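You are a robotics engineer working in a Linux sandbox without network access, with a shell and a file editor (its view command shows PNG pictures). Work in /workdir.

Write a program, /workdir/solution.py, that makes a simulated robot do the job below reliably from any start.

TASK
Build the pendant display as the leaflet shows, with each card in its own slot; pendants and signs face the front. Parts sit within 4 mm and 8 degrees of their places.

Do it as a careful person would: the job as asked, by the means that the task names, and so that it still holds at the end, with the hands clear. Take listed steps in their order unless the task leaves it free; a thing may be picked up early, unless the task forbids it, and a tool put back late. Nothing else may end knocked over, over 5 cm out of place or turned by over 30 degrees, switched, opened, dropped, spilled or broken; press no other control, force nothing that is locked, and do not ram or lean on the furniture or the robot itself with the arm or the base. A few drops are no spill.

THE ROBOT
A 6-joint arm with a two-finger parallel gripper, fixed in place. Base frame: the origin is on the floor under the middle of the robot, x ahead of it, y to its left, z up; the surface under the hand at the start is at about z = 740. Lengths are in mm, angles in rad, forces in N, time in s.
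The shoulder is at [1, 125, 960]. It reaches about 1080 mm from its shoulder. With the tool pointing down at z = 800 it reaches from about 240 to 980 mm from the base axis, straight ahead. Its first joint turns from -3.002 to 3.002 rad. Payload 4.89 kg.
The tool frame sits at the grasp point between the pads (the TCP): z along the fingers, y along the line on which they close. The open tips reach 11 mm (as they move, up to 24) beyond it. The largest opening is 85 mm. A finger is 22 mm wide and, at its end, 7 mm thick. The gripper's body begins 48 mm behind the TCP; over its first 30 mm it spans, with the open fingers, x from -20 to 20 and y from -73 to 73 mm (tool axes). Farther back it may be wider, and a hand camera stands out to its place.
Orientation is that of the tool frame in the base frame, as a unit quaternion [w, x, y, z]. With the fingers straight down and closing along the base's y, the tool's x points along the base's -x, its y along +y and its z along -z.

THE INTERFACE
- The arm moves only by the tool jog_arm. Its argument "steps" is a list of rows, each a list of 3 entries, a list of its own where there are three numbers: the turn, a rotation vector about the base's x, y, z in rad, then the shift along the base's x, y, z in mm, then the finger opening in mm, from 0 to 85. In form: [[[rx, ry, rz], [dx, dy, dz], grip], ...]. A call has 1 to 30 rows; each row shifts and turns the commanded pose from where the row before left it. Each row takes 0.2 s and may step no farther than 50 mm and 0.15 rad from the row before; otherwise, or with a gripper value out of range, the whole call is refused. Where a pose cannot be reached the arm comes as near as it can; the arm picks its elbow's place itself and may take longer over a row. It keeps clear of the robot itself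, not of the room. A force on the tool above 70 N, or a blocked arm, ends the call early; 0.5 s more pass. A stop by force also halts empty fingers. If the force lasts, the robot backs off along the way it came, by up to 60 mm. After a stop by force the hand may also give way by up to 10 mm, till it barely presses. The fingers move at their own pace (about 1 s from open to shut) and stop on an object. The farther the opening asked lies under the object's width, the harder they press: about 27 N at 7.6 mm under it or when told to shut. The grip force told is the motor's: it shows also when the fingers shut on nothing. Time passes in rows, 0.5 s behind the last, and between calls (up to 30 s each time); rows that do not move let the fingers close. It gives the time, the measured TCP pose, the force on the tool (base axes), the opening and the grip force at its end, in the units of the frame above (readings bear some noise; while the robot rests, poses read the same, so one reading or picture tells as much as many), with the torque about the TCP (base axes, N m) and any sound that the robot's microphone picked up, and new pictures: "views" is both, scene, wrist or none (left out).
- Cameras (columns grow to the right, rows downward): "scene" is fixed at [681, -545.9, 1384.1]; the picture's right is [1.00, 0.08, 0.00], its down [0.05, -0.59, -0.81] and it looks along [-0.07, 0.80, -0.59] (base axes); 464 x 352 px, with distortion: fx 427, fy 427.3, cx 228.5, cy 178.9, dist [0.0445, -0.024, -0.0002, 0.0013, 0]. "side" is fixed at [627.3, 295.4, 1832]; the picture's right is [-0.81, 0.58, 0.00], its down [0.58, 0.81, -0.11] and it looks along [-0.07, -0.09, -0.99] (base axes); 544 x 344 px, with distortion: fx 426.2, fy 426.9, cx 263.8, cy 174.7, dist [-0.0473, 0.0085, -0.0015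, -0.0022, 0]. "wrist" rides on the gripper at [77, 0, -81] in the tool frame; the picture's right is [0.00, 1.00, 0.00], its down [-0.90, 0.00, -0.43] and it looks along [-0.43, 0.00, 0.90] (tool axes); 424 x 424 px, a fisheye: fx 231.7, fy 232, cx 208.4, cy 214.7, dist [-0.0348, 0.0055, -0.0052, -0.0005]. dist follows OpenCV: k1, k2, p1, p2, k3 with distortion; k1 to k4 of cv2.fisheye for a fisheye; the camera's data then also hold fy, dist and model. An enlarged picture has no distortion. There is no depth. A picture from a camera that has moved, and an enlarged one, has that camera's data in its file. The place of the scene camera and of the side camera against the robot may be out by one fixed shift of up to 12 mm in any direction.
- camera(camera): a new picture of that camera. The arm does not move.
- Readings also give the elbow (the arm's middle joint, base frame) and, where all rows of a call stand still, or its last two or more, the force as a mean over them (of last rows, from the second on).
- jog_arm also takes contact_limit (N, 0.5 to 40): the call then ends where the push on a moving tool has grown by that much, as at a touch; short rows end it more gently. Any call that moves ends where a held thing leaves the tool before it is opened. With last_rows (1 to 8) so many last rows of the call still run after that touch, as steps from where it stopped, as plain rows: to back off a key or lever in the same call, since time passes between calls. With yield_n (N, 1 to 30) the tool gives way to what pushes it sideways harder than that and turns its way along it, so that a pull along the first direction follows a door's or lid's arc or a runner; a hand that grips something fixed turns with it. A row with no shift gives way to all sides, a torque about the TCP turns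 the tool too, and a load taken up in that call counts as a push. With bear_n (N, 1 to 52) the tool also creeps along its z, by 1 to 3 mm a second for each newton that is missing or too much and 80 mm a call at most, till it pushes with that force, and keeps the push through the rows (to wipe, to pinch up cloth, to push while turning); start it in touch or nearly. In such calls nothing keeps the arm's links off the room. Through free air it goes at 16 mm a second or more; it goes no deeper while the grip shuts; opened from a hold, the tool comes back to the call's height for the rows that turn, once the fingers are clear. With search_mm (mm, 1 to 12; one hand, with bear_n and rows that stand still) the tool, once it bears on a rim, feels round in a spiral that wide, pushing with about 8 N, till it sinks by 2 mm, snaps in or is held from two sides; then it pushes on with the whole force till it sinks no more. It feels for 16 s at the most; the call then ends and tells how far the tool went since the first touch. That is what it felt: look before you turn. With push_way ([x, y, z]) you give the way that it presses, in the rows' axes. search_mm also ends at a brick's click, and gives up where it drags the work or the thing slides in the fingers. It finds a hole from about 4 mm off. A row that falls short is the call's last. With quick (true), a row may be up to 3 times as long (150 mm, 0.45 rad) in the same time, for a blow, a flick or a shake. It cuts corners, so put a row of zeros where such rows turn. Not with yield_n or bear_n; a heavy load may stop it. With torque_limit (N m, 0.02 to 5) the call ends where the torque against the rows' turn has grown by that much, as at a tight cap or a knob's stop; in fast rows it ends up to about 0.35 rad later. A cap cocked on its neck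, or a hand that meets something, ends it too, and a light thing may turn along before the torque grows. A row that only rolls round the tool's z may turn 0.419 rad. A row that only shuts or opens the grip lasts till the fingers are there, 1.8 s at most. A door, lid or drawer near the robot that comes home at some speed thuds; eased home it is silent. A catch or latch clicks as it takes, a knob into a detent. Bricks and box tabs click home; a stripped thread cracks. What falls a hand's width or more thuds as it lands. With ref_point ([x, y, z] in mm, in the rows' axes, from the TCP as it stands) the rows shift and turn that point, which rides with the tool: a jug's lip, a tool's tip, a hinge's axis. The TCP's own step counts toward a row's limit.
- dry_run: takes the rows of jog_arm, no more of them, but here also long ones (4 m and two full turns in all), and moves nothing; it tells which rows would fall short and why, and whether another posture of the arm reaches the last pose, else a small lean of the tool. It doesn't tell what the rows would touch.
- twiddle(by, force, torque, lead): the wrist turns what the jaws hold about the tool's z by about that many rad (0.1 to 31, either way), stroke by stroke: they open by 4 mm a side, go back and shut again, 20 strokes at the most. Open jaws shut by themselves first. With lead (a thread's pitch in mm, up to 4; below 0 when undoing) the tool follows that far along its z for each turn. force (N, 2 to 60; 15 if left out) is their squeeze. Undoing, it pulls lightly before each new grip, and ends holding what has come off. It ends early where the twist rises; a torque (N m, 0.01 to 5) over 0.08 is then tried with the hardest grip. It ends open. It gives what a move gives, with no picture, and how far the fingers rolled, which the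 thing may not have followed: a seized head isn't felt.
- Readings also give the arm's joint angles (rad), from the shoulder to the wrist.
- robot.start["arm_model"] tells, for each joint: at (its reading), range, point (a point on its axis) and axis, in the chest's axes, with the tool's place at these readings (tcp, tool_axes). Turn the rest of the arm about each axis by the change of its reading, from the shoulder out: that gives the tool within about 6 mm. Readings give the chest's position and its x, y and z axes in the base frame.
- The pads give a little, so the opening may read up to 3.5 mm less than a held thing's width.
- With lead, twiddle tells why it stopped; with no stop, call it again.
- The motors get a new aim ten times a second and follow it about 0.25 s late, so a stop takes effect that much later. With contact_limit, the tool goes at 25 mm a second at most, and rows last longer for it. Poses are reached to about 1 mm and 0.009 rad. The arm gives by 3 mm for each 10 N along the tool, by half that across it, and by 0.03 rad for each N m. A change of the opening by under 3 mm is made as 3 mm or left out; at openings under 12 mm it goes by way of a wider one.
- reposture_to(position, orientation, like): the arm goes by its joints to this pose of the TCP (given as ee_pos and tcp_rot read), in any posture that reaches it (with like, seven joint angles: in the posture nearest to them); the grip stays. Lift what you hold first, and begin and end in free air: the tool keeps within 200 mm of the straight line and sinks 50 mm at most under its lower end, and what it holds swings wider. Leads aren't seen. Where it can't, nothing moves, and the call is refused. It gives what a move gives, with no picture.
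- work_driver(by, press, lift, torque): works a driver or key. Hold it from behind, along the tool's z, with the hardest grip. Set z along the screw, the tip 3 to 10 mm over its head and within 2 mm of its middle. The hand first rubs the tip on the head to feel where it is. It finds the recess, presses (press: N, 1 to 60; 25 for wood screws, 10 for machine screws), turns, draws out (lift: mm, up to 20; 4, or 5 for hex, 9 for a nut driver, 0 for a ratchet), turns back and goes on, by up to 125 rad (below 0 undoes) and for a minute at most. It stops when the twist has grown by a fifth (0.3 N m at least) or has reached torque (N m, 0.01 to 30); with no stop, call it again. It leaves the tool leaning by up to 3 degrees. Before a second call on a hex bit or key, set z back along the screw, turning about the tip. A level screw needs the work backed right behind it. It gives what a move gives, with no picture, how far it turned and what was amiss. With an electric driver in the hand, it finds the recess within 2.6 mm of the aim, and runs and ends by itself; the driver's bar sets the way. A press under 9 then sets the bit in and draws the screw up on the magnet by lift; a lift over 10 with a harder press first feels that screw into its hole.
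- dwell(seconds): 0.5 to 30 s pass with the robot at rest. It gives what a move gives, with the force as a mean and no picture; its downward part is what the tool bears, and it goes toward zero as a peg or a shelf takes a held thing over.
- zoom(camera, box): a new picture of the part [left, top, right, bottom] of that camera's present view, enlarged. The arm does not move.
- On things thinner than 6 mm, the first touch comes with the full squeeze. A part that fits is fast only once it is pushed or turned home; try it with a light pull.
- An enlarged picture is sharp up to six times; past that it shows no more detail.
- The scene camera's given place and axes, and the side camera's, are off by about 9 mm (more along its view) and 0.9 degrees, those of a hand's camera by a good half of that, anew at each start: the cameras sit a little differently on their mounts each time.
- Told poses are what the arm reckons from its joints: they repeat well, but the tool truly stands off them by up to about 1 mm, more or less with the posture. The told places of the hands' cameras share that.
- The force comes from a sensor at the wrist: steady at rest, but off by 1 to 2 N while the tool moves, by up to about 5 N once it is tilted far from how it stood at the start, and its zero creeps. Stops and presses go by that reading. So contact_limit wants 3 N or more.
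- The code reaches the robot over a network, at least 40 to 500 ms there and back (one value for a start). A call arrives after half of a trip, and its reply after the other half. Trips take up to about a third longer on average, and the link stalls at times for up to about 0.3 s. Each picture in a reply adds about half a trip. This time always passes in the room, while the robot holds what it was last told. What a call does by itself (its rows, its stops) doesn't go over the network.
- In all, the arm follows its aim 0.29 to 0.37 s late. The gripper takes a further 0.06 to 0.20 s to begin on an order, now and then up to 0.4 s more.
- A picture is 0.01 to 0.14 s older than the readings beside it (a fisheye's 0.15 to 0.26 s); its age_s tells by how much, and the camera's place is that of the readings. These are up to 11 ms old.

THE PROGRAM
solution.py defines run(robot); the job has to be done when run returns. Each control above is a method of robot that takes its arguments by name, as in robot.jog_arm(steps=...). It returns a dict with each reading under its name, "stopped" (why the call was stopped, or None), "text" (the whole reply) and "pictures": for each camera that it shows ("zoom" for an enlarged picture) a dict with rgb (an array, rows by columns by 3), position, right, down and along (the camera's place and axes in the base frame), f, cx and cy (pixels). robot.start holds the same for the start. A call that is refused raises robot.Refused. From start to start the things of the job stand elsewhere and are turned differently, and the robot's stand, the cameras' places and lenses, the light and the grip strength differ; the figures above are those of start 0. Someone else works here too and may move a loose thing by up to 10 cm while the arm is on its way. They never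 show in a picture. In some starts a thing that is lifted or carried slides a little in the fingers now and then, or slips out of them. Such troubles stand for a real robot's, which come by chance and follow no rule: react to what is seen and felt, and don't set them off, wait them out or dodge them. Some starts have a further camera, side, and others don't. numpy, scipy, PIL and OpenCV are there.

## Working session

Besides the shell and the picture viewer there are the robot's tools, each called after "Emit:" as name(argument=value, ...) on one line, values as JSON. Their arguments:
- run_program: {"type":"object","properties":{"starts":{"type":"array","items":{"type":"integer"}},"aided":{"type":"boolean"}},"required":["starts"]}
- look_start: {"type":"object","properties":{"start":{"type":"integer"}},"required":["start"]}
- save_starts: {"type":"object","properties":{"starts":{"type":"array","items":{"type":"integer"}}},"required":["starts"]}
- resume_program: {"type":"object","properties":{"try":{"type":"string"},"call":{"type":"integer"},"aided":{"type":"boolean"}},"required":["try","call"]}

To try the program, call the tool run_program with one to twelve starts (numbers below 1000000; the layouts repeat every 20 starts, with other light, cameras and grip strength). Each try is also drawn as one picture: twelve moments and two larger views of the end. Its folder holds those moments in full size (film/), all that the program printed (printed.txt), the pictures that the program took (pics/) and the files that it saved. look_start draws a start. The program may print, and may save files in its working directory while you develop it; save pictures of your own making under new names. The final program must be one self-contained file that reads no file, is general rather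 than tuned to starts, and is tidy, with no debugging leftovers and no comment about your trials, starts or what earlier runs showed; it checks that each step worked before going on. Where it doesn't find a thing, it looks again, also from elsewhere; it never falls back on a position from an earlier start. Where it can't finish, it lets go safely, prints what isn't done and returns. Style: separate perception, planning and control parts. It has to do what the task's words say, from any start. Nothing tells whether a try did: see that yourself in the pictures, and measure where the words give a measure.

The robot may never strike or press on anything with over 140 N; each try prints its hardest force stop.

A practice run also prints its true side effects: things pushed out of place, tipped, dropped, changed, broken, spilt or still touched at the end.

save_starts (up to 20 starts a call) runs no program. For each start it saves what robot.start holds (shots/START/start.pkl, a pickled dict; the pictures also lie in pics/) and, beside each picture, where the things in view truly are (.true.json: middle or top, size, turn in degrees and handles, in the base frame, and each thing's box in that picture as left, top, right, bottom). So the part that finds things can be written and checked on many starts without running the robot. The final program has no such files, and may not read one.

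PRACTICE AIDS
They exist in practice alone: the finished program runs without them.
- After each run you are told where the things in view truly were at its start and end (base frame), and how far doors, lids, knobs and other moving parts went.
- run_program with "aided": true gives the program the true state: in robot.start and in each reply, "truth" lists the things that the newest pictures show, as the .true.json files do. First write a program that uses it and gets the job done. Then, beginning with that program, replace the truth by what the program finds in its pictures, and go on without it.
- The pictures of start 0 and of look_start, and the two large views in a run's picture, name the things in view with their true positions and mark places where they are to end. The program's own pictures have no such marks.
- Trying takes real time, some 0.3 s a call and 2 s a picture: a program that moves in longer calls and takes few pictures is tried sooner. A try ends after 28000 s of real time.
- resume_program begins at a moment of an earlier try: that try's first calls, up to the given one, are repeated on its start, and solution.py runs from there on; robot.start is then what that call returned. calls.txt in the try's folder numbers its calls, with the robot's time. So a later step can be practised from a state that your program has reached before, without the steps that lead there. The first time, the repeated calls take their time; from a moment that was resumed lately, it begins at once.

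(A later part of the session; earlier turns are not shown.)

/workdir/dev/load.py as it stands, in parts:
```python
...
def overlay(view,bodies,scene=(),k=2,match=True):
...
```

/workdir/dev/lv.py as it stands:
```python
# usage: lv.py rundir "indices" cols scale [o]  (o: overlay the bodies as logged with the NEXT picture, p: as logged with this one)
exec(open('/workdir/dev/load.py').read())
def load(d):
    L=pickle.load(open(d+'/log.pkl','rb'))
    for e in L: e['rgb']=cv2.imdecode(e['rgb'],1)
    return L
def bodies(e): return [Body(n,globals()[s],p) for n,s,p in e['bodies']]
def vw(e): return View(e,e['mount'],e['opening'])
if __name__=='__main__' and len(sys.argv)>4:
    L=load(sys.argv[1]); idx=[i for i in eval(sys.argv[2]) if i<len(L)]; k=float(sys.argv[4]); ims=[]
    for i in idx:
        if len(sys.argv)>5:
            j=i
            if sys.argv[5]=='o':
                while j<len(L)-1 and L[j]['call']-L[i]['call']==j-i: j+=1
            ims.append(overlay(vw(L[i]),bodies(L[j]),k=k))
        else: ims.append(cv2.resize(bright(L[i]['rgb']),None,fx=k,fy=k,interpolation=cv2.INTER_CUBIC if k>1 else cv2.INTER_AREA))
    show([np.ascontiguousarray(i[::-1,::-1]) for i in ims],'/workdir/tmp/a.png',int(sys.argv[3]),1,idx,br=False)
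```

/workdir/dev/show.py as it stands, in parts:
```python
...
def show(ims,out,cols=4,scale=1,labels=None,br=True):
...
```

View /workdir/tmp/a.png

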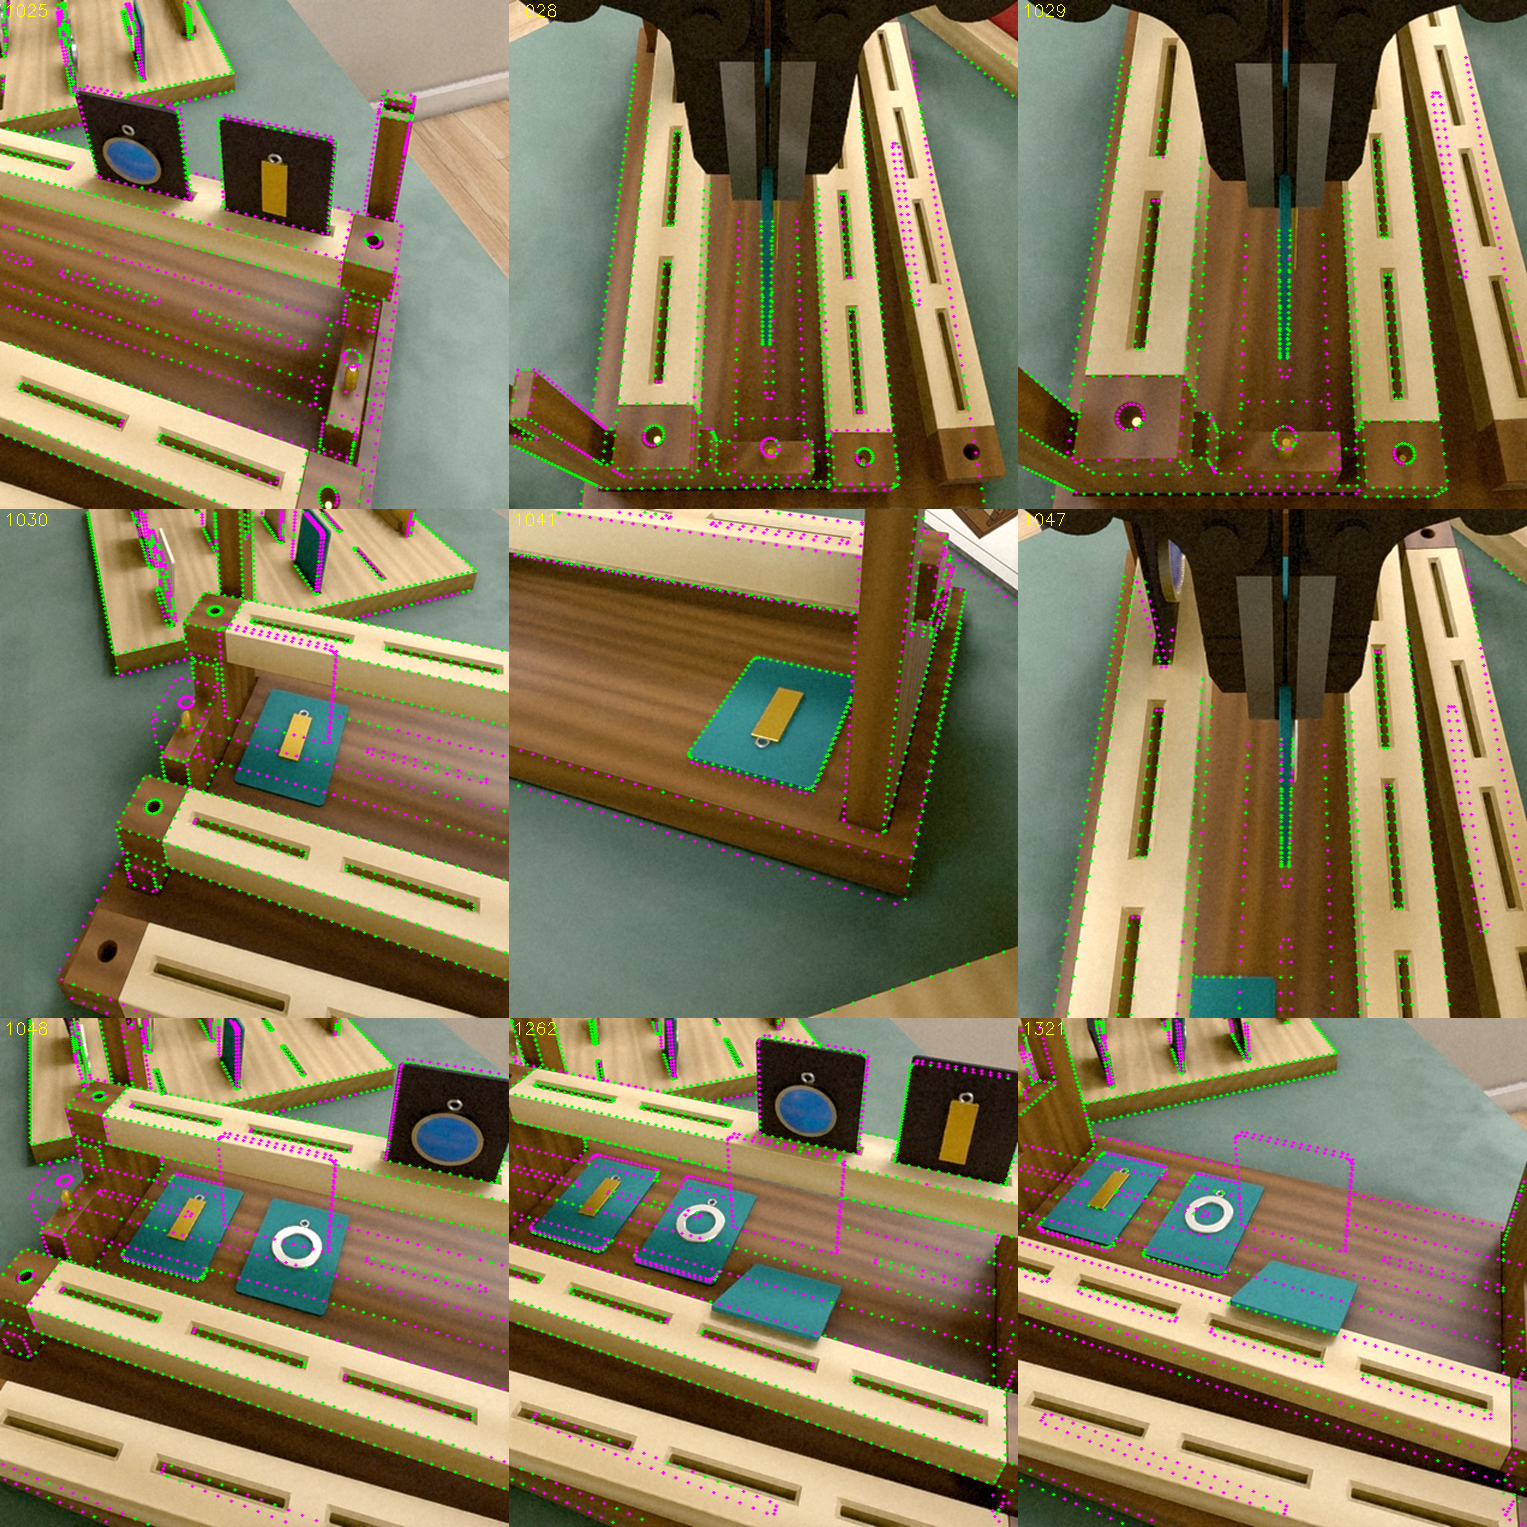

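```bash
cd /workdir; awk -F'[][|]' '$2>=4660 && $2<=5372' runs/019_start30/notes.txt | grep -vE "orient|rival|\] (tray|rack|held|miss|pick)|down \(|STOP stopped in row [0-9]+: the force on the tool changed" | cut -c1-150 | awk 'NR<=70 || NR>=135'; grep -n "70 N\|above" runs/019_start30/notes.txt | head -3
```

```text
[4664|662] touch 779.9190103539557 779.9190103540383 [-1.7  2.2  1.4]
[4666|662] grip 44.1 [-1.6  2.2  4.6]
[4671|663] base 0.74 [-0.245 -0.564  0.506  0.     0.     0.001]
[4673|664] base 0.76 [0.142 0.272 0.031 0.    0.    0.001]
[4675|665] base 0.76 [-0.079 -0.147 -0.198  0.    -0.    -0.001]
[4684|665] STOP stopped in row 1: the held thing left the tool; the comman [-1.4  3.   0.3]
[4684|665] TROUBLE the part slipped out of the fingers
[4698|673] base 0.74 [ 0.166  0.439 -0.584  0.    -0.    -0.002]
[4698|673] hunt [((2.17), [633.0, 284.0, 760.0]), ((2.15), [633.0, 284.0, 760.0]), ((2.11), [633.0, 284.0, 760.0])]
[4704|675] examine black diamond card [(0.86)] [ 0.186  0.348 -0.627  0.008  0.    -0.019]
[4704|675] MOVE black diamond card black diamond card 2.9 Place [-21.92  -21.92   19.      0.729   1.76    1.76 ] [ 0.    21.682 14.     1.209 -1.209 
[4712|677] touch 777.7028228442013 777.7028228442891 [-1.3  0.9  1.2]
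[4714|677] grip 44.1 [-1.7  0.5  3.3]
[4729|681] examine black diamond card [(0.85)] [ 0.246  0.172  1.138 -0.014 -0.015  0.005]
[4729|681] MOVE black diamond card black diamond card 17.6 Seat [-30.  41.  80.   0.   0.   0.] [-0.    23.051 49.473  1.76   1.76  -0.729] 44 0.0
[4737|683] touch 779.9403551640303 779.9403551641223 [-1.   2.8  1.6]
[4739|683] grip 44.1 [-1.   1.5  4. ]
[4742|684] base 0.5 [-0.134 -0.71  -0.17   0.     0.     0.002]
[4744|685] base 0.54 [-0.238 -2.606  0.156  0.     0.    -0.003]
[4746|686] base 0.52 [ 0.234 -0.465  0.017  0.     0.     0.001]
[4753|687] base 0.7 [-0.118  3.496 -0.056 -0.     0.    -0.002]
[4753|687] SEATED black diamond card 0.11 [ 0.366  0.619  0.083  0.089 -0.    -0.001]
[4758|689] base 0.59 [-0.225 -0.287 -0.171  0.     0.    -0.   ]
[4758|689] examine black diamond card [(0.35)] [ 1.289  4.302 -3.296 -0.008 -0.032  0.028]
[4771|697] base 0.63 [ 0.416  0.692  0.169  0.    -0.     0.001]
[4771|697] base 0.63 [ 0.001  0.     0.004  0.    -0.    -0.   ]
[4771|697] hunt [((1.54), [625.0, 330.0, 788.0]), ((1.54), [625.0, 330.0, 788.0]), ((1.49), [625.0, 330.0, 788.0])]
[4777|699] examine black diamond card [(0.86)] [ 0.123  0.477 -0.218  0.003 -0.01   0.017]
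[4777|699] DRAG black diamond card 4.806979065924118 [623.492 340.149 841.133  -0.241   3.132   0.   ] [29.648  4.58   0.   ]
[4781|699] drag [0.5 0.7 3.2] [ 1.096  0.667  0.356  0.002  0.001 -0.001]
[4782|699] dragged [-1.4  0.   0.6] [-29.437   0.504   1.956   0.002   0.003  -0.001]
[4788|701] examine black diamond card [(0.32)] [ 4.357  7.263 -3.466  0.133 -0.046  0.065]
[4801|709] base 0.63 [-0.098 -0.057  0.356  0.    -0.    -0.   ]
[4801|709] base 0.63 [ 0.001  0.001  0.017  0.    -0.     0.   ]
[4801|709] hunt [((1.79), [632.0, 326.0, 786.0]), ((1.75), [632.0, 326.0, 786.0]), ((1.66), [632.0, 326.0, 786.0])]
[4806|711] examine black diamond card [(0.92)] [ 0.486 -1.119  0.162 -0.018 -0.001  0.003]
[4806|711] DRAG black diamond card 8.377691413154366 [630.175 340.198 837.261   2.047   2.383  -0.   ] [-29.655  -4.535  -0.   ]
[4810|711] drag [-0.8  0.4  3.7] [-0.199  0.728 -0.011  0.003 -0.004  0.001]
[4811|711] dragged [-1.   0.3  0.6] [ -0.712 -28.992   0.989   0.004  -0.005   0.003]
[4817|713] examine black diamond card [(0.25)] [-3.137  1.46  -0.375  0.067 -0.016 -0.037]
[4830|721] base 0.62 [-0.219  0.046 -0.497 -0.    -0.    -0.   ]
[4830|721] base 0.62 [-0.004  0.    -0.025 -0.    -0.    -0.   ]
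[4830|721] hunt [((2.01), [634.0, 310.0, 760.0]), ((2.0), [634.0, 310.0, 760.0]), ((2.0), [634.0, 310.0, 760.0])]
[4836|723] examine black diamond card [(0.89)] [-0.16  -0.837 -0.426 -0.006  0.004 -0.006]
[4836|723] MOVE black diamond card black diamond card 15.8 Place [ -0.    -31.     19.      0.      2.221   2.221] [ 0.    24.25   3.059  0.815  0.815
[4843|725] touch 781.0039894168059 781.003989416894 [ 0.1  0.8 -0.6]
[4845|725] grip 44.1 [-0.2  1.   2.1]
[4861|730] examine black diamond card [(0.86)] [-2.122 -0.275  0.134  0.002  0.018  0.   ]
[4861|730] MOVE black diamond card black diamond card 18.1 Seat [-30.  41.  80.   0.   0.   0.] [-0.    23.051 49.473  1.76   1.76  -0.729] 44 0.0
[4869|732] touch 779.4137847182237 779.4137847183177 [-1.5  2.   1.9]
[4871|732] grip 44.1 [-1.4  2.   3.5]
[4874|733] base 0.29 [-0.062 -5.44   0.442  0.    -0.    -0.013]
[4874|733] TROUBLE the base is not where it was
[4880|735] base 0.53 [ 0.58  -0.299  0.521 -0.    -0.    -0.002]
[4880|735] base 0.53 [-0.002  0.007  0.085 -0.    -0.    -0.   ]
[4882|736] base 0.34 [ 0.146 -7.914 -0.133  0.    -0.     0.037]
[4882|736] TROUBLE the base is not where it was
[4884|736] TROUBLE the base is not where it was
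[4897|740] examine black diamond card [(0.89)] [ 0.305 -1.297 -1.509 -0.012 -0.007  0.008]
[4897|740] MOVE black diamond card black diamond card 18.3 Seat [-30.  41.  80.   0.   0.   0.] [-0.    23.051 63.473  1.76   1.76  -0.729] 44 0.0
[4905|742] touch 780.1387167159519 780.1387167160518 [-1.3  2.9  1.6]
[4907|742] grip 44.1 [-1.2  2.   3.6]
[4910|743] base 0.24 [-2.194 -5.715  0.347  0.     0.     0.002]
[4910|743] TROUBLE the base is not where it was
[4916|745] base 0.52 [-0.178 -0.073  0.071 -0.    -0.    -0.   ]
[4916|745] base 0.52 [ 0.002 -0.004  0.016 -0.    -0.     0.   ]
[4918|746] base 0.26 [ 0.41  -5.994  0.027  0.    -0.     0.008]
[4918|746] TROUBLE the base is not where it was
[4920|746] TROUBLE the base is not where it was
[4933|750] examine black diamond card [(0.81)] [ 0.247 -0.825 -0.584  0.008 -0.001 -0.   ]
[5171|827] examine black round card [(0.9)] [-0.499 -0.846 -0.421  0.002  0.002  0.003]
[5171|827] MOVE black round card black round card 18.6 Seat [30. 41. 80.  0.  0.  0.] [-0.    23.051 63.473  1.76   1.76  -0.729] 44 0.0
[5180|829] grip 44.1 [-1.3  2.3  4.2]
[5183|830] base 0.31 [ 2.497 -1.06   0.475 -0.    -0.    -0.013]
[5183|830] TROUBLE the base is not where it was
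[5189|832] base 0.46 [-0.16   0.334  0.274 -0.     0.     0.002]
[5189|832] base 0.46 [-0.16   0.334  0.274 -0.     0.     0.002]
[5191|833] base 0.37 [-1.169 -6.419 -0.087 -0.    -0.    -0.025]
[5191|833] TROUBLE the base is not where it was
[5193|833] TROUBLE the base is not where it was
[5206|837] examine black round card [(0.83)] [ 1.016 -1.029 -0.602 -0.005 -0.007 -0.003]
[5206|837] MOVE black round card black round card 18.9 Seat [30. 41. 80.  0.  0.  0.] [-0.    20.267 52.95   1.927  1.927 -0.516] 44 0.0
[5215|839] grip 44.1 [-0.8  5.9  4.3]
[5218|840] base 0.35 [-0.425  5.403 -0.315  0.     0.     0.006]
[5218|840] TROUBLE the base is not where it was
[5224|842] base 0.47 [-0.249  0.368  0.399 -0.    -0.     0.003]
[5224|842] base 0.47 [-0.249  0.368  0.399 -0.    -0.     0.003]
[5226|843] base 0.31 [-0.881  4.612 -0.938 -0.     0.    -0.046]
[5226|843] TROUBLE the base is not where it was
[5228|843] TROUBLE the base is not where it was
[5241|847] examine black round card [(0.87)] [ 0.453 -1.185 -1.313 -0.001 -0.007  0.005]
[5241|847] MOVE black round card black round card 19.6 Seat [30. 41. 80.  0.  0.  0.] [-0.    20.267 66.95   1.927  1.927 -0.516] 44 0.0
[5250|849] grip 44.1 [-1.3  3.1  4.4]
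[5253|850] base 0.3 [ 0.197  0.829  0.563 -0.    -0.    -0.012]
[5253|850] TROUBLE the base is not where it was
[5259|852] base 0.46 [-0.063  0.152  0.406 -0.    -0.     0.002]
[5259|852] base 0.46 [-0.063  0.152  0.406 -0.    -0.     0.002]
[5261|853] base 0.33 [ 0.114 -0.237 -0.025 -0.     0.     0.01 ]
[5261|853] TROUBLE the base is not where it was
[5263|853] TROUBLE the base is not where it was
[5276|857] examine black round card [(0.85)] [ 0.374 -1.194  0.003  0.003 -0.005  0.001]
[5276|857] MOVE black round card black round card 20.7 Seat [30. 41. 80.  0.  0.  0.] [ 0.    23.051 63.473  1.76  -1.76   0.729] 44 0.0
[5283|859] touch 779.9772328289239 779.9772328290256 [-1.5  2.   2.6]
[5285|859] grip 44.1 [-2.1  1.5  4.4]
[5288|860] base 0.45 [ 1.478 -0.077  1.172 -0.    -0.    -0.   ]
[5288|860] TROUBLE the base is not where it was
[5293|862] base 0.47 [-0.14   0.288  0.257 -0.    -0.     0.002]
[5293|862] base 0.47 [-0.14   0.288  0.257 -0.    -0.     0.002]
[5296|863] base 0.52 [-1.946  0.147  1.484  0.    -0.     0.   ]
[5298|864] base 0.42 [ 1.17   0.292 -0.342 -0.     0.    -0.   ]
[5304|865] base 0.21 [ 2.365 -0.845 -0.109 -0.    -0.     0.006]
[5304|865] SEATED black round card 0.08 [ 1.339  0.082  0.043  0.012 -0.    -0.   ]
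[5309|867] base 0.23 [ 2.311 -0.438  0.21   0.     0.     0.007]
[5309|867] examine black round card [(0.17)] [-8.849 -0.367 -1.898 -0.16   0.08   0.044]
[5322|875] base 0.47 [ 1.707 -0.038 -1.397  0.    -0.     0.003]
[5322|875] base 0.47 [ 1.707 -0.038 -1.397  0.    -0.     0.003]
[5322|875] hunt [((2.11), [569.0, 334.0, 762.0]), ((2.09), [569.0, 334.0, 762.0]), ((1.99), [569.0, 334.0, 763.0])]
[5328|877] examine black round card [(0.69)] [ 0.436 -0.805 -0.096 -0.024 -0.008 -0.02 ]
[5328|877] MOVE black round card rail 4.3 Place [ 0. 78. 18.  0.  0.  0.] [-0.     0.    28.931  0.     3.142  0.   ] 24.0 0.0
[5332|879] TROUBLE the rail is not where it was
[5338|881] base 0.53 [ 1.958 -0.03  -0.826 -0.    -0.     0.002]
[5338|881] base 0.48 [-0.169 -0.118 -0.428 -0.     0.    -0.   ]
[5343|883] examine rail [(0.37)] [-29.373  14.731  14.14    1.352   0.043   0.029]
[5351|887] base 0.51 [-0.271  0.009 -0.86  -0.     0.    -0.001]
[5351|887] base 0.52 [-0.315 -0.006 -0.05  -0.     0.    -0.001]
[5351|887] hunt [((1.38), [321.0, 619.0, 767.0]), ((1.38), [583.0, 390.0, 804.0]), ((1.24), [583.0, 396.0, 798.0])]
[5356|889] examine rail [(0.31)] [ 5.092 10.674 19.418  1.566  0.016  0.014]
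[5361|891] examine rail [(0.68)] [-20.254   1.08   -0.976  -0.004   0.003  -0.007]
[5361|891] FAILED black round card what carries it is not in place
[5361|891] MOVE top rail rail 10.8 Seat [ 0. 41. 76.  0.  0.  0.] [ 0.    -0.    28.931 -3.142  0.     0.   ] 24.0 0.0
[5371|895] grip 0.0 [-1.4  2.7  1.7]
[5371|895] TROUBLE the rail is not between the fingers
```

```bash
cd /workdir; cat src/25_leaflet.py src/50_control.py
```

```text
# ======================================================================
# The leaflet: which part goes where, in the order of its steps
# ======================================================================

CARD_ROWS = (("top", "black", ("ring", "diamond", "round", "bar")),
             ("middle", "teal", ("bar", "ring", "diamond", "round")),
             ("bottom", "white", ("round", "bar", "ring", "diamond")))


class Place:
    """Where a part can be set down: its pose on a board, and how deep it engages there.

    Where the hand can't take the part all the way, short leads from there to the pose in which it is let go.
    """

    steepest = 66 * DEG     # how far the tool may lean
    spare = 12.0            # how much wider than the part the fingers open

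    def __init__(self, board, frame, depth=0.0, short=np.eye(4), cost=0.0):
        self.board, self.frame, self.depth, self.short, self.cost = board, frame, depth, short, cost
        self.leeway = min(0.54 * depth, depth - 3.3)    # a part that stops no higher than this is in

    @property
    def pose(self):
        return self.board.pose @ self.frame

    @property
    def handover(self):
        return self.pose @ self.short

    @property
    def way(self):
        """The line along which the part comes down."""
        return UP


class Seat(Place):
    """A part's place in the display, where other seats' parts may carry it.

    Where the hand has no room to set it upright, the part goes in leaning forward and only part of the way.
    """

    def __init__(self, name, kind, base, frame, depth, carriers=(), lean=0.0):
        engaged = min(depth, 5.5) if lean else depth
        super().__init__(base, frame, engaged, shift(z=depth - engaged + 2) @ spin(x=lean) @ shift(z=-2))
        self.name, self.kind, self.carriers, self.part = name, kind, carriers, None
        self.steepest = (50 if kind.endswith("card") else 25) * DEG

    @property
    def pose(self):
        """Where the part belongs, going by how its carriers truly stand."""
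        frames = [seat.part.pose @ inverse(seat.frame) for seat in self.carriers] or [self.board.pose]
        left, right = apply(frames[0] @ self.frame, (-GROOVE_X, 0, 0)), apply(frames[-1] @ self.frame, (GROOVE_X, 0, 0))
        middle = np.r_[(left + right)[:2] / 2, (self.board.pose @ self.frame)[2, 3]]
        return level(middle, bearing(right - left))

    @property
    def way(self):
        return self.handover[:3, 2]

    @property
    def ready(self):
        """Whether the seat is empty and its carriers are in place."""
        return not self.part and all(seat.part for seat in self.carriers)

    def takes(self, part):
        """Notes whether a part, as it has been seen, sits in this seat, and tells so. A rail may lie either way round."""
        goal = part.at(self.pose)
        if part.shape is RAIL and part.pose[:3, 0] @ goal.pose[:3, 0] < 0:
            part.pose = part.turned(spin(z=np.pi))
        near = np.linalg.norm(part.middle - goal.middle) < (3.8 if part.shape in PLATES else 2.8)
        straight = np.linalg.norm(step_between(part.pose, goal.pose)[3:]) < (7.8 if part.shape in PLATES else 1.5) * DEG
        self.part = part if part.name == self.kind and near and straight else None
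        if self.part:
            play = 0.7 * (part.shape is RAIL)
            part.pose = goal.pose @ shift(np.clip((inverse(goal.pose) @ part.pose)[0, 3], -play, play))
        return self.part is part


def leaflet_seats(base):
    foot = BOARD - GROOVE
    sides = [Seat(name + " side", "side", base, level((x, GROOVE_Y, foot), np.pi / 2), GROOVE)
             for name, x in (("left", -GROOVE_X), ("right", GROOVE_X))]
    for side in sides:      # a side whose low end catches on the rim tips in the fingers, so it is aimed away from that
        side.short = shift(x=0.5)
    rails = {name: Seat(name + " rail", "rail", base, shift(0, GROOVE_Y + y, foot + z), PEG, sides)
             for name, (y, z) in zip(("bottom", "middle", "top"), STEPS)}
    cards = [Seat(f"{colour} {pendant} card", f"{colour} {pendant} card", base,
                  rails[row].frame @ shift(x, 0, BOARD - SOCKET), SOCKET, [rails[row]])
             for row, colour, pendants in CARD_ROWS for x, pendant in zip(SLOT_X, pendants)]
    header = Seat("header", "header", base, shift(0, GROOVE_Y + FORK_X, foot + FORK_FLOOR - NOTCH),
                  FORK_TOP - FORK_FLOOR + NOTCH, sides)
    header.leeway = NOTCH - 4.5
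    nameplate = Seat("nameplate", "nameplate", base, shift(0, NAME_SLOT_Y, BOARD - NAME_SLOT), NAME_SLOT, lean=9 * DEG)
    nameplate.spare = 7.0
    return sides + list(rails.values()) + cards + [header, nameplate]


class World:
    """What stands where, as last seen. A thing that has not been found has no pose."""

    def __init__(self):
        self.table = TABLE_HEIGHT
        self.base, self.tray, self.rack = self.boards = Body("base", BASE), Body("tray", TRAY), Body("rack", RACK)
        self.leaflet = Body("leaflet", LEAFLET)
        self.parts = []
        self.seats = leaflet_seats(self.base)

    def forget(self):
        self.parts = []
        for body in self.bodies():
            body.pose = None

    @property
    def built(self):
        return [seat.part for seat in self.seats if seat.part]

    @property
    def loose(self):
        return [part for part in self.parts if part.pose is not None and part not in self.built]

    def bodies(self, without=()):
        return [b for b in [*self.boards, self.leaflet, *self.parts] if b.pose is not None and b not in without]

    def board_under(self, part):
        """The board that a part's middle is over, if any."""
        for board in self.boards:
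            if (np.abs(apply(inverse(board.pose), part.middle)[:2]) < board.shape.half[:2]).all():
                return board
        return None

    def holder(self, part):
        """The board on which a part stands, if it is a plate on edge."""
        return self.board_under(part) if part.shape in PLATES and abs(part.pose[2, 1]) < 0.3 else None

    def riders(self, board, without=()):
        return [part for part in self.bodies(without) if part in self.parts and self.board_under(part) is board]

    def slot_of(self, part):
        """The place of a card that stands in the rack, or of the header in the tray, whichever way round; else None."""
        board, slots = {CARD: (self.rack, RACK_SLOTS), HEADER: (self.tray, [(0, LONG_SLOT_Y)])}.get(part.shape, (None, []))
        places = [Place(board, shift(*slot, BOARD - SOCKET) @ stood(part.shape, flip)) for slot in slots for flip in FLIPS]
        return next((place for place in places if part.distance_to(place.pose) < 11), None)

    def put(self, part, frame):
        """Notes where a loose part has been seen, which may be in a slot of the rack or in its seat."""
        seen = part.at(frame)
        slot, sunk = self.slot_of(seen), self.table + BOARD * bool(self.board_under(seen)) - seen.corners[:, 2].min()
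        part.pose = part.likely = slot.pose if slot else shift(z=sunk * (0 < sunk < 3)) @ frame
        any(seat.takes(part) for seat in self.seats if seat.ready and seat.kind == part.name)

    def unseat(self, part):
        for seat in self.seats:
            seat.part = None if seat.part is part else seat.part

    def in_the_way(self, part):
        """Whether a loose part lies where the display is built."""
        return clearance(part.boxes, self.base.pose @ box(145, 85, (BOARD + 8, 200))[None]) < 0

    def ceiling(self, without=()):
        return max(body.corners[:, 2].max() for body in self.bodies([self.leaflet, *without]))

    def obstacles(self, without=(), floor=0.0):
        """The boxes of all things, and one for everything up to floor above the table."""
        slab = box(3000, 3000, (self.table - 100, self.table + floor))
        return np.concatenate([slab[None]] + [body.boxes for body in self.bodies(without)])


# ======================================================================
# Control: the robot's calls, in terms of poses
# ======================================================================

PLAY = np.array([0.8, 0.8, 0.8, 0.006, 0.006, 0.006])   # how far the arm may rest from its aim


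class Trouble(Exception):
    """A step did not go as planned."""


class Slip(Trouble):
    """The held part has left the fingers."""


class Arm:
    """Moves the tool through poses and takes pictures with the hand's camera."""

    def __init__(self, robot):
        self.robot, self.reading = robot, robot.start
        self.chain = Chain(robot.start)
        self.grip = min(robot.start["opening"], 85.0)
        self.mount, self.bias = np.eye(4), np.zeros(6)
        self.held_width = 0.0
        self.wide = self.view(robot.start["pictures"]["wrist"])
        self.aim = self.tool

    @property
    def read_tool(self):
        w, x, y, z = self.reading["tcp_rot"]
        return pose(self.reading["ee_pos"], Rotation.from_quat([x, y, z, w]).as_rotvec())

    @property
    def tool(self):
        """The tool's pose, in keeping with the camera places that the pictures tell."""
        return stepped(self.read_tool, self.bias)

    @property
    def joints(self):
        return np.array(self.reading["joint angles"])[self.chain.live]

    @property
    def opening(self):
        return float(np.clip(max(self.reading["opening"], self.held_width), 0, 85))

    @property
    def force(self):
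        return np.array(self.reading["force"])

    def follow(self, poses, rest=1, **options):
        """Goes through the poses; gives the reason if the robot stopped on the way."""
        rows, last = [], self.aim
        for frame in list(poses) + [poses[-1]] * rest:
            step = step_between(last, frame)
            rows.append([step[3:].tolist(), step[:3].tolist(), float(self.grip)])
            last = frame
        for first in range(0, len(rows), 30):
            self.reading = self.robot.jog_arm(steps=rows[first:first + 30], **options)
            stop = self.reading["stopped"]
            if stop:
                note("STOP", stop[:58], self.force)  # dev
                break
        error = step_between(last, self.tool) * (np.linalg.norm(self.force) < 3)
        self.aim = self.stopped_aim(self.aim, last) if stop else stepped(last, error - np.clip(error, -PLAY, PLAY))
        if self.held_width and ("left the tool" in (stop or "") or not self.holds(self.held_width)):
            raise Slip("the part slipped out of the fingers")
        return stop

    def holds(self, width):
        """Whether the shut fingers have something that wide between them."""
        return max(width - 5, 0.4 * width) < self.reading["opening"] < width + 3

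    def stopped_aim(self, start, end):
        """After a touch the robot's aim stays on the line it was following; after other stops it is the tool."""
        if "on the row's line" not in self.reading["stopped"]:
            return self.tool
        way = step_between(start, end)
        return stepped(start, way * (step_between(start, self.tool)[:3] @ way[:3]) / (way[:3] @ way[:3] + 1e-9))

    def feel_to(self, goal, stride, limit):
        """Goes straight to a pose, and stops where the tool is pushed back."""
        return self.follow(line(self.aim, goal, stride), contact_limit=limit)

        self.grip = opening
        return self.follow([self.aim], rest=2)

    def view(self, picture):
        view = View(picture, self.mount, self.opening)
        self.bias = step_between(self.read_tool, view.tool)
        return view

    def photo(self):
        """The hand camera's whole picture."""
        return self.view(self.robot.camera(camera="wrist")["pictures"]["wrist"])

    def close_up(self, points):
        """An enlarged picture of the part of the view that holds these points."""
        pixels = self.wide.lens(apply(inverse(self.tool @ CAMERA_IN_TOOL @ self.mount), points))
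        pixels = np.clip(pixels, 0, self.wide.size)
        low, high = pixels.min(0), pixels.max(0)
        half = np.clip((high - low).max() / 2 + 8, 36, 125)
        middle = np.clip((low + high) / 2, half, self.wide.size - half)
        frame = [float(v) for v in np.r_[middle - half, middle + half]]
        return self.view(self.robot.zoom(camera="wrist", box=frame)["pictures"]["zoom"])

    def look(self, points):
        """Pictures of these points from where the hand is."""
        view = self.close_up(points)
        pixels = view.project(points)
        return [view] + ([self.photo()] if ((pixels < -20) | (pixels > view.size + 20)).any() else [])


class Pilot(Arm):
    """Takes the hand, and what it holds, through the room as it is known. A floor is a least height to keep."""

    def __init__(self, robot, world):
        super().__init__(robot)
        self.world = world
        self.held = self.grasp = None

    def moving_boxes(self):
        hand = hand_boxes(max(self.grip, self.opening))
        return np.concatenate([hand, inverse(self.grasp) @ self.held.shape.boxes]) if self.held else hand

    def route_to(self, goal, floor):
        obstacles, floor = self.world.obstacles([self.held], 25), self.world.table + floor
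        return plan_route(self.chain, self.joints, self.aim, goal, self.moving_boxes(), obstacles, floor)

    def fly(self, route):
        stop = self.follow(route)
        if stop:
            raise Trouble(f"the arm was stopped on its way ({stop})")

    def travel_over(self, goal):
        """Goes to a pose above the goal, if need be by way of the open air nearer to the shoulder.

        What it holds is carried low; the empty hand stays over everything.
        """
        floors = [self.world.ceiling() - self.world.table] * (not self.held) + [25.0]
        for frame in (self.aim, goal, None):
            route = next(filter(None, (self.route_to(goal, floor) for floor in floors)), None)
            if route:
                return self.fly(route)
            if frame is not None:
                note("DETOUR")  # dev
                self.visit(detours(self.chain, frame, self.world.ceiling([self.held])), floors[0])
        raise Trouble("there is no free way for the arm")

    def visit(self, goals, floor):
        """Goes to the first of these poses that is free and within reach. Tells whether there was one."""
        obstacles = self.world.obstacles([self.held], min(floor, 150))
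        for goal in goals:
            route = clearance(goal @ self.moving_boxes(), obstacles) > 10 and self.route_to(goal, floor)
            if route:
                self.fly(route + line(route[-1], goal))
                return True
        return False

    def look_at(self, target, direction, slant, distance, floor=60.0, low=0):
        """Turns the camera on a point, from about that direction. Tells whether it could."""
        return self.visit([gaze(target, direction + turn, (slant + more) * DEG, distance + back, low * DEG)
                           for back in (0, 70) for turn in (0, -0.4, 0.4, -0.8, 0.8) for more in (0, 12, -12)], floor)
```

```bash
cd /workdir; python3 - <<'E'
import sys
sys.argv=['x']
exec(open('/workdir/dev/lv.py').read())
L=pickle.load(open('runs/019_start30/log.pkl','rb'))
idx=[665,674,684,686,687,698,722,733,735,790,800,865]
ims=[]
for i in idx:
    e=dict(L[i]); e['rgb']=cv2.imdecode(e['rgb'],1)
    ims.append(overlay(vw(e),bodies(e),k=1.0))
show([np.ascontiguousarray(i[::-1,::-1]) for i in ims],'/workdir/tmp/a.png',4,1,idx,br=False)
E
awk -F'[][|]' '$2>=4674 && $2<=4750' runs/019_start30/notes.txt | grep -E "down|STOP|miss|held" | cut -c1-150; grep -n "STOP" runs/019_start30/notes.txt | grep -v "changed by as" | head
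```

```text
[4675|665] held 0.92 [-0.306  0.048  0.456  0.002  0.001 -0.003]
[4675|665] miss 0.89 [0.166 0.828 0.525 0.003 0.004 0.002]
[4677|665] STOP stopped in row 11: the force on the tool changed by as muc [-1.2  2.7  2.1]
[4677|665] down (0, 0) True [ 0.164  0.855 14.161  0.005  0.002  0.003] 14.2 [-1.2  2.7  2.1]
[4679|665] STOP stopped in row 10: the force on the tool changed by as muc [-1.   2.8  2.3]
[4679|665] down (0, -4.5) True [-0.405 -3.61  14.061  0.005  0.002  0.003] 14.1 [-1.   2.8  2.3]
[4681|665] STOP stopped in row 10: the force on the tool changed by as muc [-1.   3.   2.1]
[4681|665] down (0, 0) True [-0.301  0.403 14.066  0.005  0.005  0.004] 14.1 [-1.   3.   2.1]
[4683|665] STOP stopped in row 11: the force on the tool changed by as muc [-0.7  2.6  1.4]
[4683|665] down (-1.5, 0) True [-1.478  0.697 14.161  0.005  0.002  0.003] 14.2 [-0.7  2.6  1.4]
[4684|665] STOP stopped in row 1: the held thing left the tool; the comman [-1.4  3.   0.3]
[4712|677] STOP stopped in row 12: the force on the tool changed by as muc [-1.3  0.9  1.2]
[4717|678] held 0.71 [ 0.699  0.38  -1.187 -0.001 -0.008  0.004]
[4717|678] held 0.71 [ 0.71   0.379 -1.19  -0.002 -0.011  0.004]
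[4717|678] miss 0.47 [-0.668 87.922 -0.595  0.007  0.01  -0.002]
[4719|679] held 0.73 [ 0.73   0.414 -1.218 -0.001 -0.007  0.003]
[4719|679] held 0.73 [ 0.742  0.411 -1.222 -0.001 -0.01   0.003]
[4719|679] miss 1.31 [-0.303  0.307  1.14  -0.001 -0.008 -0.003]
[4721|679] STOP stopped in row 9: the force on the tool changed by as much [-1.   0.6  1.7]
[4721|679] down (0, 0) True [-0.505  1.707  1.335 -0.001 -0.008 -0.003] 1.7 [-1.   0.6  1.7]
[4737|683] STOP stopped in row 13: the force on the tool changed by as muc [-1.   2.8  1.6]
[4742|684] held 0.93 [-0.114  0.167 -0.065  0.002 -0.001 -0.002]
[4742|684] miss 0.6 [ 0.096 -0.576 12.571 -0.001 -0.001 -0.002]
[4744|685] held 0.93 [-0.094  0.167 -0.085  0.003 -0.001 -0.003]
[4744|685] miss 1.41 [ 0.072  1.399 -0.199 -0.    -0.     0.001]
[4746|686] held 0.93 [-0.056  0.17  -0.121  0.003 -0.001 -0.003]
[4746|686] miss 0.88 [-0.905 -0.109 -0.183 -0.001 -0.001  0.   ]
[4748|686] down (0, 0) False [-1.385  0.063 -5.083 -0.001 -0.001  0.   ] -5.1 [ 0.4  1.5 -1.7]
790:[914|179] STOP stopped in row 5: the held thing left the tool; the comman [-0.8  2.9  1.6]
4223:[4614|644] STOP stopped in row 7: the held thing left the tool; the comman [-1.7  2.4  1.3]
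4277:[4684|665] STOP stopped in row 1: the held thing left the tool; the comman [-1.4  3.   0.3]
6003:[7007|1427] STOP stopped in row 2: the force on the tool passed its limit a [0.3 0.2 0.6]
6019:[7029|1433] STOP stopped in row 1: the held thing left the tool; the comman [0.1 0.9 0.1]
```

View /workdir/tmp/a.png

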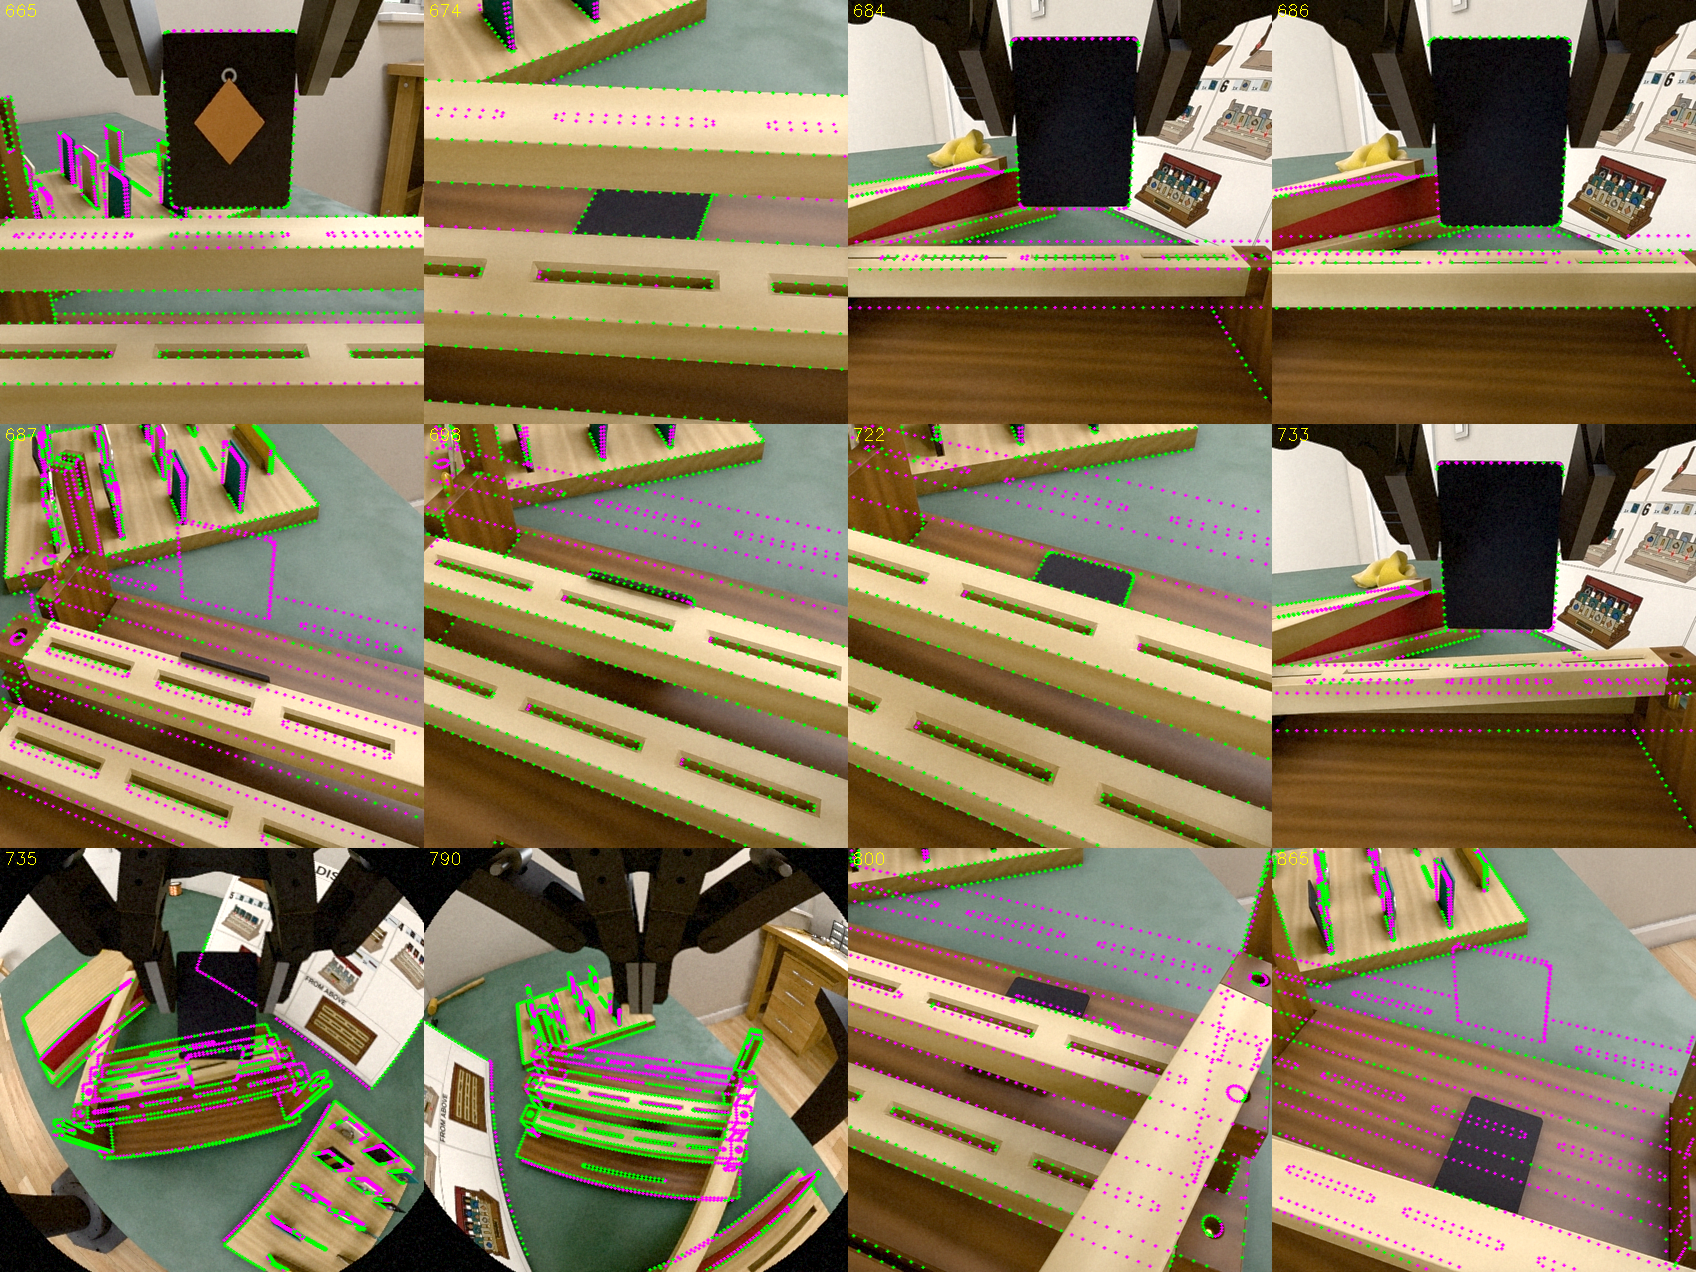

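```bash
cd /workdir; for d in runs/017* runs/018* runs/019_start3[1-9] runs/019_start4*; do echo "== $d $(grep -c MOVE $d/notes.txt) moves"; awk '/MOVE|DRAG/{m=$0} /TROUBLE|FAILED|DRAG/{print substr(m,1,52) " -> " substr($0,1,70)} /down .* False/{print "NOTOUCH " substr(m,1,50), substr($0,1,90)}' $d/notes.txt; done
```

```text
== runs/017_start20 20 moves
NOTOUCH [27|12] MOVE left side side 0.2 Seat [-130.      1 [56|22] down (-1.5, 0) False [-0.226  0.133  2.759  0.004  0.     0.006] 2.8 [-0.9 -0.7 16
NOTOUCH [436|146] MOVE nameplate nameplate 2.1 Seat [  0.  [453|151] down (0, 0) False [-0.196  0.006 -2.79  -0.    -0.001 -0.001] -2.8 [-2.4 -0.4  3
== runs/017_start28 21 moves
[157|61] MOVE black diamond card black diamond card  -> [165|63] TROUBLE the part slipped out of the fingers
[184|73] MOVE black diamond card black diamond card  -> [193|75] TROUBLE the part slipped out of the fingers
== runs/017_start34 26 moves
[137|54] MOVE middle rail rail 0.2 Seat [ 0.  5. 54. -> [147|57] TROUBLE the part slipped out of the fingers
[195|77] MOVE top rail rail 20.1 Place [-50.      0. -> [201|79] TROUBLE the fingers met something at the rail
[214|83] MOVE top rail rail 20.9 Place [ 0.  0. 18.  -> [217|84] TROUBLE the rail is not where it was
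[229|88] MOVE top rail rail 7.6 Seat [ 0. 41. 76.  0 -> [232|89] TROUBLE the rail is not where it was
[301|115] MOVE black diamond card black diamond card -> [309|117] TROUBLE the part slipped out of the fingers
[464|167] MOVE white round card white round card 0.0 -> [475|170] TROUBLE the part slipped out of the fingers
== runs/017_start36 19 moves
== runs/017_start38 19 moves
NOTOUCH [208|81] MOVE black bar card black bar card 0.2 Se [222|85] down (0, 0) False [ 0.262 -0.46  -1.982  0.001 -0.001  0.002] -2.0 [-1.2  0.5  3.
NOTOUCH [226|86] MOVE teal bar card teal bar card 0.2 Seat [240|90] down (0, 0) False [ 0.451 -1.049 -1.386  0.    -0.001 -0.003] -1.4 [-0.6  0.2  3.
== runs/017_start39 29 moves
NOTOUCH [27|12] MOVE left side side 0.2 Seat [-130.      1 [45|19] down (0, 0) False [-0.482  0.464  2.347 -0.007  0.003  0.003] 2.3 [-3.3  2.6 16.6]
[82|32] MOVE right side side 0.2 Seat [130.     15.  -> [93|35] TROUBLE the part slipped out of the fingers
[138|55] MOVE bottom rail rail 0.0 Seat [  0. -31.   -> [142|57] TROUBLE the rail is not where it was
[180|72] MOVE middle rail rail 0.0 Seat [ 0.  5. 54. -> [191|76] TROUBLE the part slipped out of the fingers
[207|82] MOVE middle rail rail 0.0 Seat [ 0.  5. 54. -> [218|86] TROUBLE the part slipped out of the fingers
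[234|92] MOVE middle rail rail 0.0 Seat [ 0.  5. 54. -> [245|96] TROUBLE the part slipped out of the fingers
[288|115] MOVE top rail rail 2.0 Seat [ 0. 41. 76.   -> [293|117] TROUBLE the fingers met something at the rail
[420|159] MOVE teal bar card teal bar card 0.2 Seat  -> [430|161] TROUBLE the part slipped out of the fingers
[473|178] MOVE teal ring card teal ring card 0.2 Sea -> [482|180] TROUBLE the part slipped out of the fingers
[583|213] MOVE white bar card white bar card 0.2 Sea -> [593|215] TROUBLE the part slipped out of the fingers
== runs/018_start21 20 moves
[439|147] DRAG nameplate -16.0 [499.446 138.763 808. -> [439|147] DRAG nameplate -16.0 [499.446 138.763 808.557  -1.097   2.94
== runs/018_start22 22 moves
NOTOUCH [48|20] MOVE right side side 0.2 Seat [130.     15 [68|28] down (0, 0) False [ 0.946 -0.113  0.014 -0.001 -0.008 -0.001] 0.0 [-3.3  0.6 14.2]
== runs/018_start23 20 moves
[136|59] MOVE top rail rail 0.2 Seat [ 0. 41. 76.  0 -> [147|63] TROUBLE the part slipped out of the fingers
NOTOUCH [449|152] MOVE nameplate nameplate 2.0 Seat [  0.  [463|156] down (0, 0) False [ 0.608 -0.603 -3.563  0.001  0.002 -0.   ] -3.6 [0.7 0.7 5.5]
== runs/018_start24 21 moves
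[212|75] MOVE black bar card black bar card 0.0 Seat -> [220|77] TROUBLE the part slipped out of the fingers
[445|152] MOVE nameplate nameplate 2.0 Seat [  0. -6 -> [453|154] TROUBLE the part slipped out of the fingers
== runs/018_start25 19 moves
== runs/018_start26 24 moves
NOTOUCH [27|12] MOVE left side side 0.0 Seat [-130.      1 [49|21] down (0, 0) False [ 0.77   0.087 -0.716 -0.    -0.002 -0.001] -0.7 [-3.  -2.3 11.4
[181|75] MOVE black diamond card black diamond card  -> [189|77] TROUBLE the part slipped out of the fingers
[209|87] MOVE black diamond card black diamond card  -> [218|89] TROUBLE the part slipped out of the fingers
[237|99] MOVE black diamond card black diamond card  -> [246|101] TROUBLE the part slipped out of the fingers
NOTOUCH [319|121] MOVE black bar card black bar card 0.0 S [333|125] down (0, 0) False [ 0.072  0.383 -1.886 -0.003  0.    -0.003] -1.9 [-0.1 -0.2  4
[375|137] MOVE teal diamond card teal diamond card 0 -> [384|139] TROUBLE the part slipped out of the fingers
NOTOUCH [432|157] MOVE teal diamond card teal diamond card [447|161] down (0, 0) False [ 0.241 -0.654 -2.179  0.002 -0.003 -0.   ] -2.2 [0.3 0.2 3.7]
NOTOUCH [451|162] MOVE teal round card teal round card 0.0 [465|166] down (0, 0) False [ 0.529  0.053 -1.983  0.003 -0.    -0.001] -2.0 [-0.5  0.4  5
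== runs/018_start27 19 moves
NOTOUCH [371|119] MOVE white diamond card white diamond ca [385|123] down (0, 0) False [ 0.287  0.714 -1.599 -0.007  0.002 -0.001] -1.6 [-0.7 -0.3  5
NOTOUCH [413|134] MOVE nameplate nameplate 2.0 Seat [  0.  [429|139] down (0, 0) False [ 0.05   0.677 -5.599  0.006 -0.     0.001] -5.6 [-0.8 -4.4  1
== runs/018_start29 21 moves
[451|159] MOVE nameplate nameplate 2.0 Seat [  0. -6 -> [460|161] TROUBLE the part slipped out of the fingers
== runs/019_start31 19 moves
NOTOUCH [50|20] MOVE right side side 0.2 Seat [130.     15 [69|27] down (0, 0) False [ 0.489  0.619  0.296  0.006 -0.001 -0.003] 0.3 [-2.1 -0.8 12.2]
NOTOUCH [226|81] MOVE teal bar card teal bar card 0.2 Seat [241|85] down (0, 0) False [ 0.266  0.576 -1.012  0.005 -0.001 -0.003] -1.0 [-0.1  0.7  4.
== runs/019_start32 19 moves
[133|58] MOVE top rail rail 0.0 Seat [ 0. 41. 76.  0 -> [145|62] TROUBLE there is no free way for the arm
== runs/019_start33 21 moves
[77|31] MOVE right side side 0.0 Seat [130.     15.  -> [87|34] TROUBLE the part slipped out of the fingers
NOTOUCH [106|44] MOVE right side side 0.0 Seat [130.     1 [132|51] down (-1.5, 0) False [-0.919 -0.377  0.388 -0.001  0.006  0.004] 0.4 [-3.2  0.6 1
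NOTOUCH [158|60] MOVE middle rail rail 0.2 Seat [ 0.  5. 5 [175|67] down (0, 0) False [-0.734  0.071 -0.195  0.004 -0.     0.   ] -0.2 [ 0.2 -1.2  4.
NOTOUCH [465|153] MOVE nameplate nameplate 1.0 Seat [  0.  [479|157] down (0, 0) False [ 0.84   0.226 -3.804 -0.001 -0.002 -0.005] -3.8 [-1.3 -1.9  5
== runs/019_start35 23 moves
[139|54] MOVE top rail rail 18.2 Place [-50. -25.  1 -> [148|56] TROUBLE the part slipped out of the fingers
[190|72] MOVE top rail rail 0.2 Seat [ 0. 41. 76.  0 -> [200|75] TROUBLE the part slipped out of the fingers
[384|131] MOVE white round card white round card 0.0 -> [393|133] TROUBLE the part slipped out of the fingers
== runs/019_start37 20 moves
[27|12] MOVE left side side 0.0 Seat [-130.      15. -> [41|17] TROUBLE the part slipped out of the fingers
[310|105] MOVE white round card white round card 0.0 -> [319|107] TROUBLE the part slipped out of the fingers
NOTOUCH [401|134] MOVE white diamond card white diamond ca [415|138] down (0, 0) False [ 0.437  0.556 -2.802 -0.003 -0.    -0.002] -2.8 [-0.9 -0.7  2
[477|161] DRAG nameplate -16.0 [486.323 129.467 803. -> [477|161] DRAG nameplate -16.0 [486.323 129.467 803.757  -1.182   2.91
[507|173] DRAG nameplate -13.256569608873711 [472.35 -> [507|173] DRAG nameplate -13.256569608873711 [472.351 144.346 802.983 
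== runs/019_start41 19 moves
NOTOUCH [60|24] MOVE right side side 0.0 Seat [130.     15 [86|35] down (0, 0) False [-0.017  0.012 -0.757 -0.     0.004 -0.003] -0.8 [-1.4  0.2  9.2
== runs/019_start42 19 moves
```

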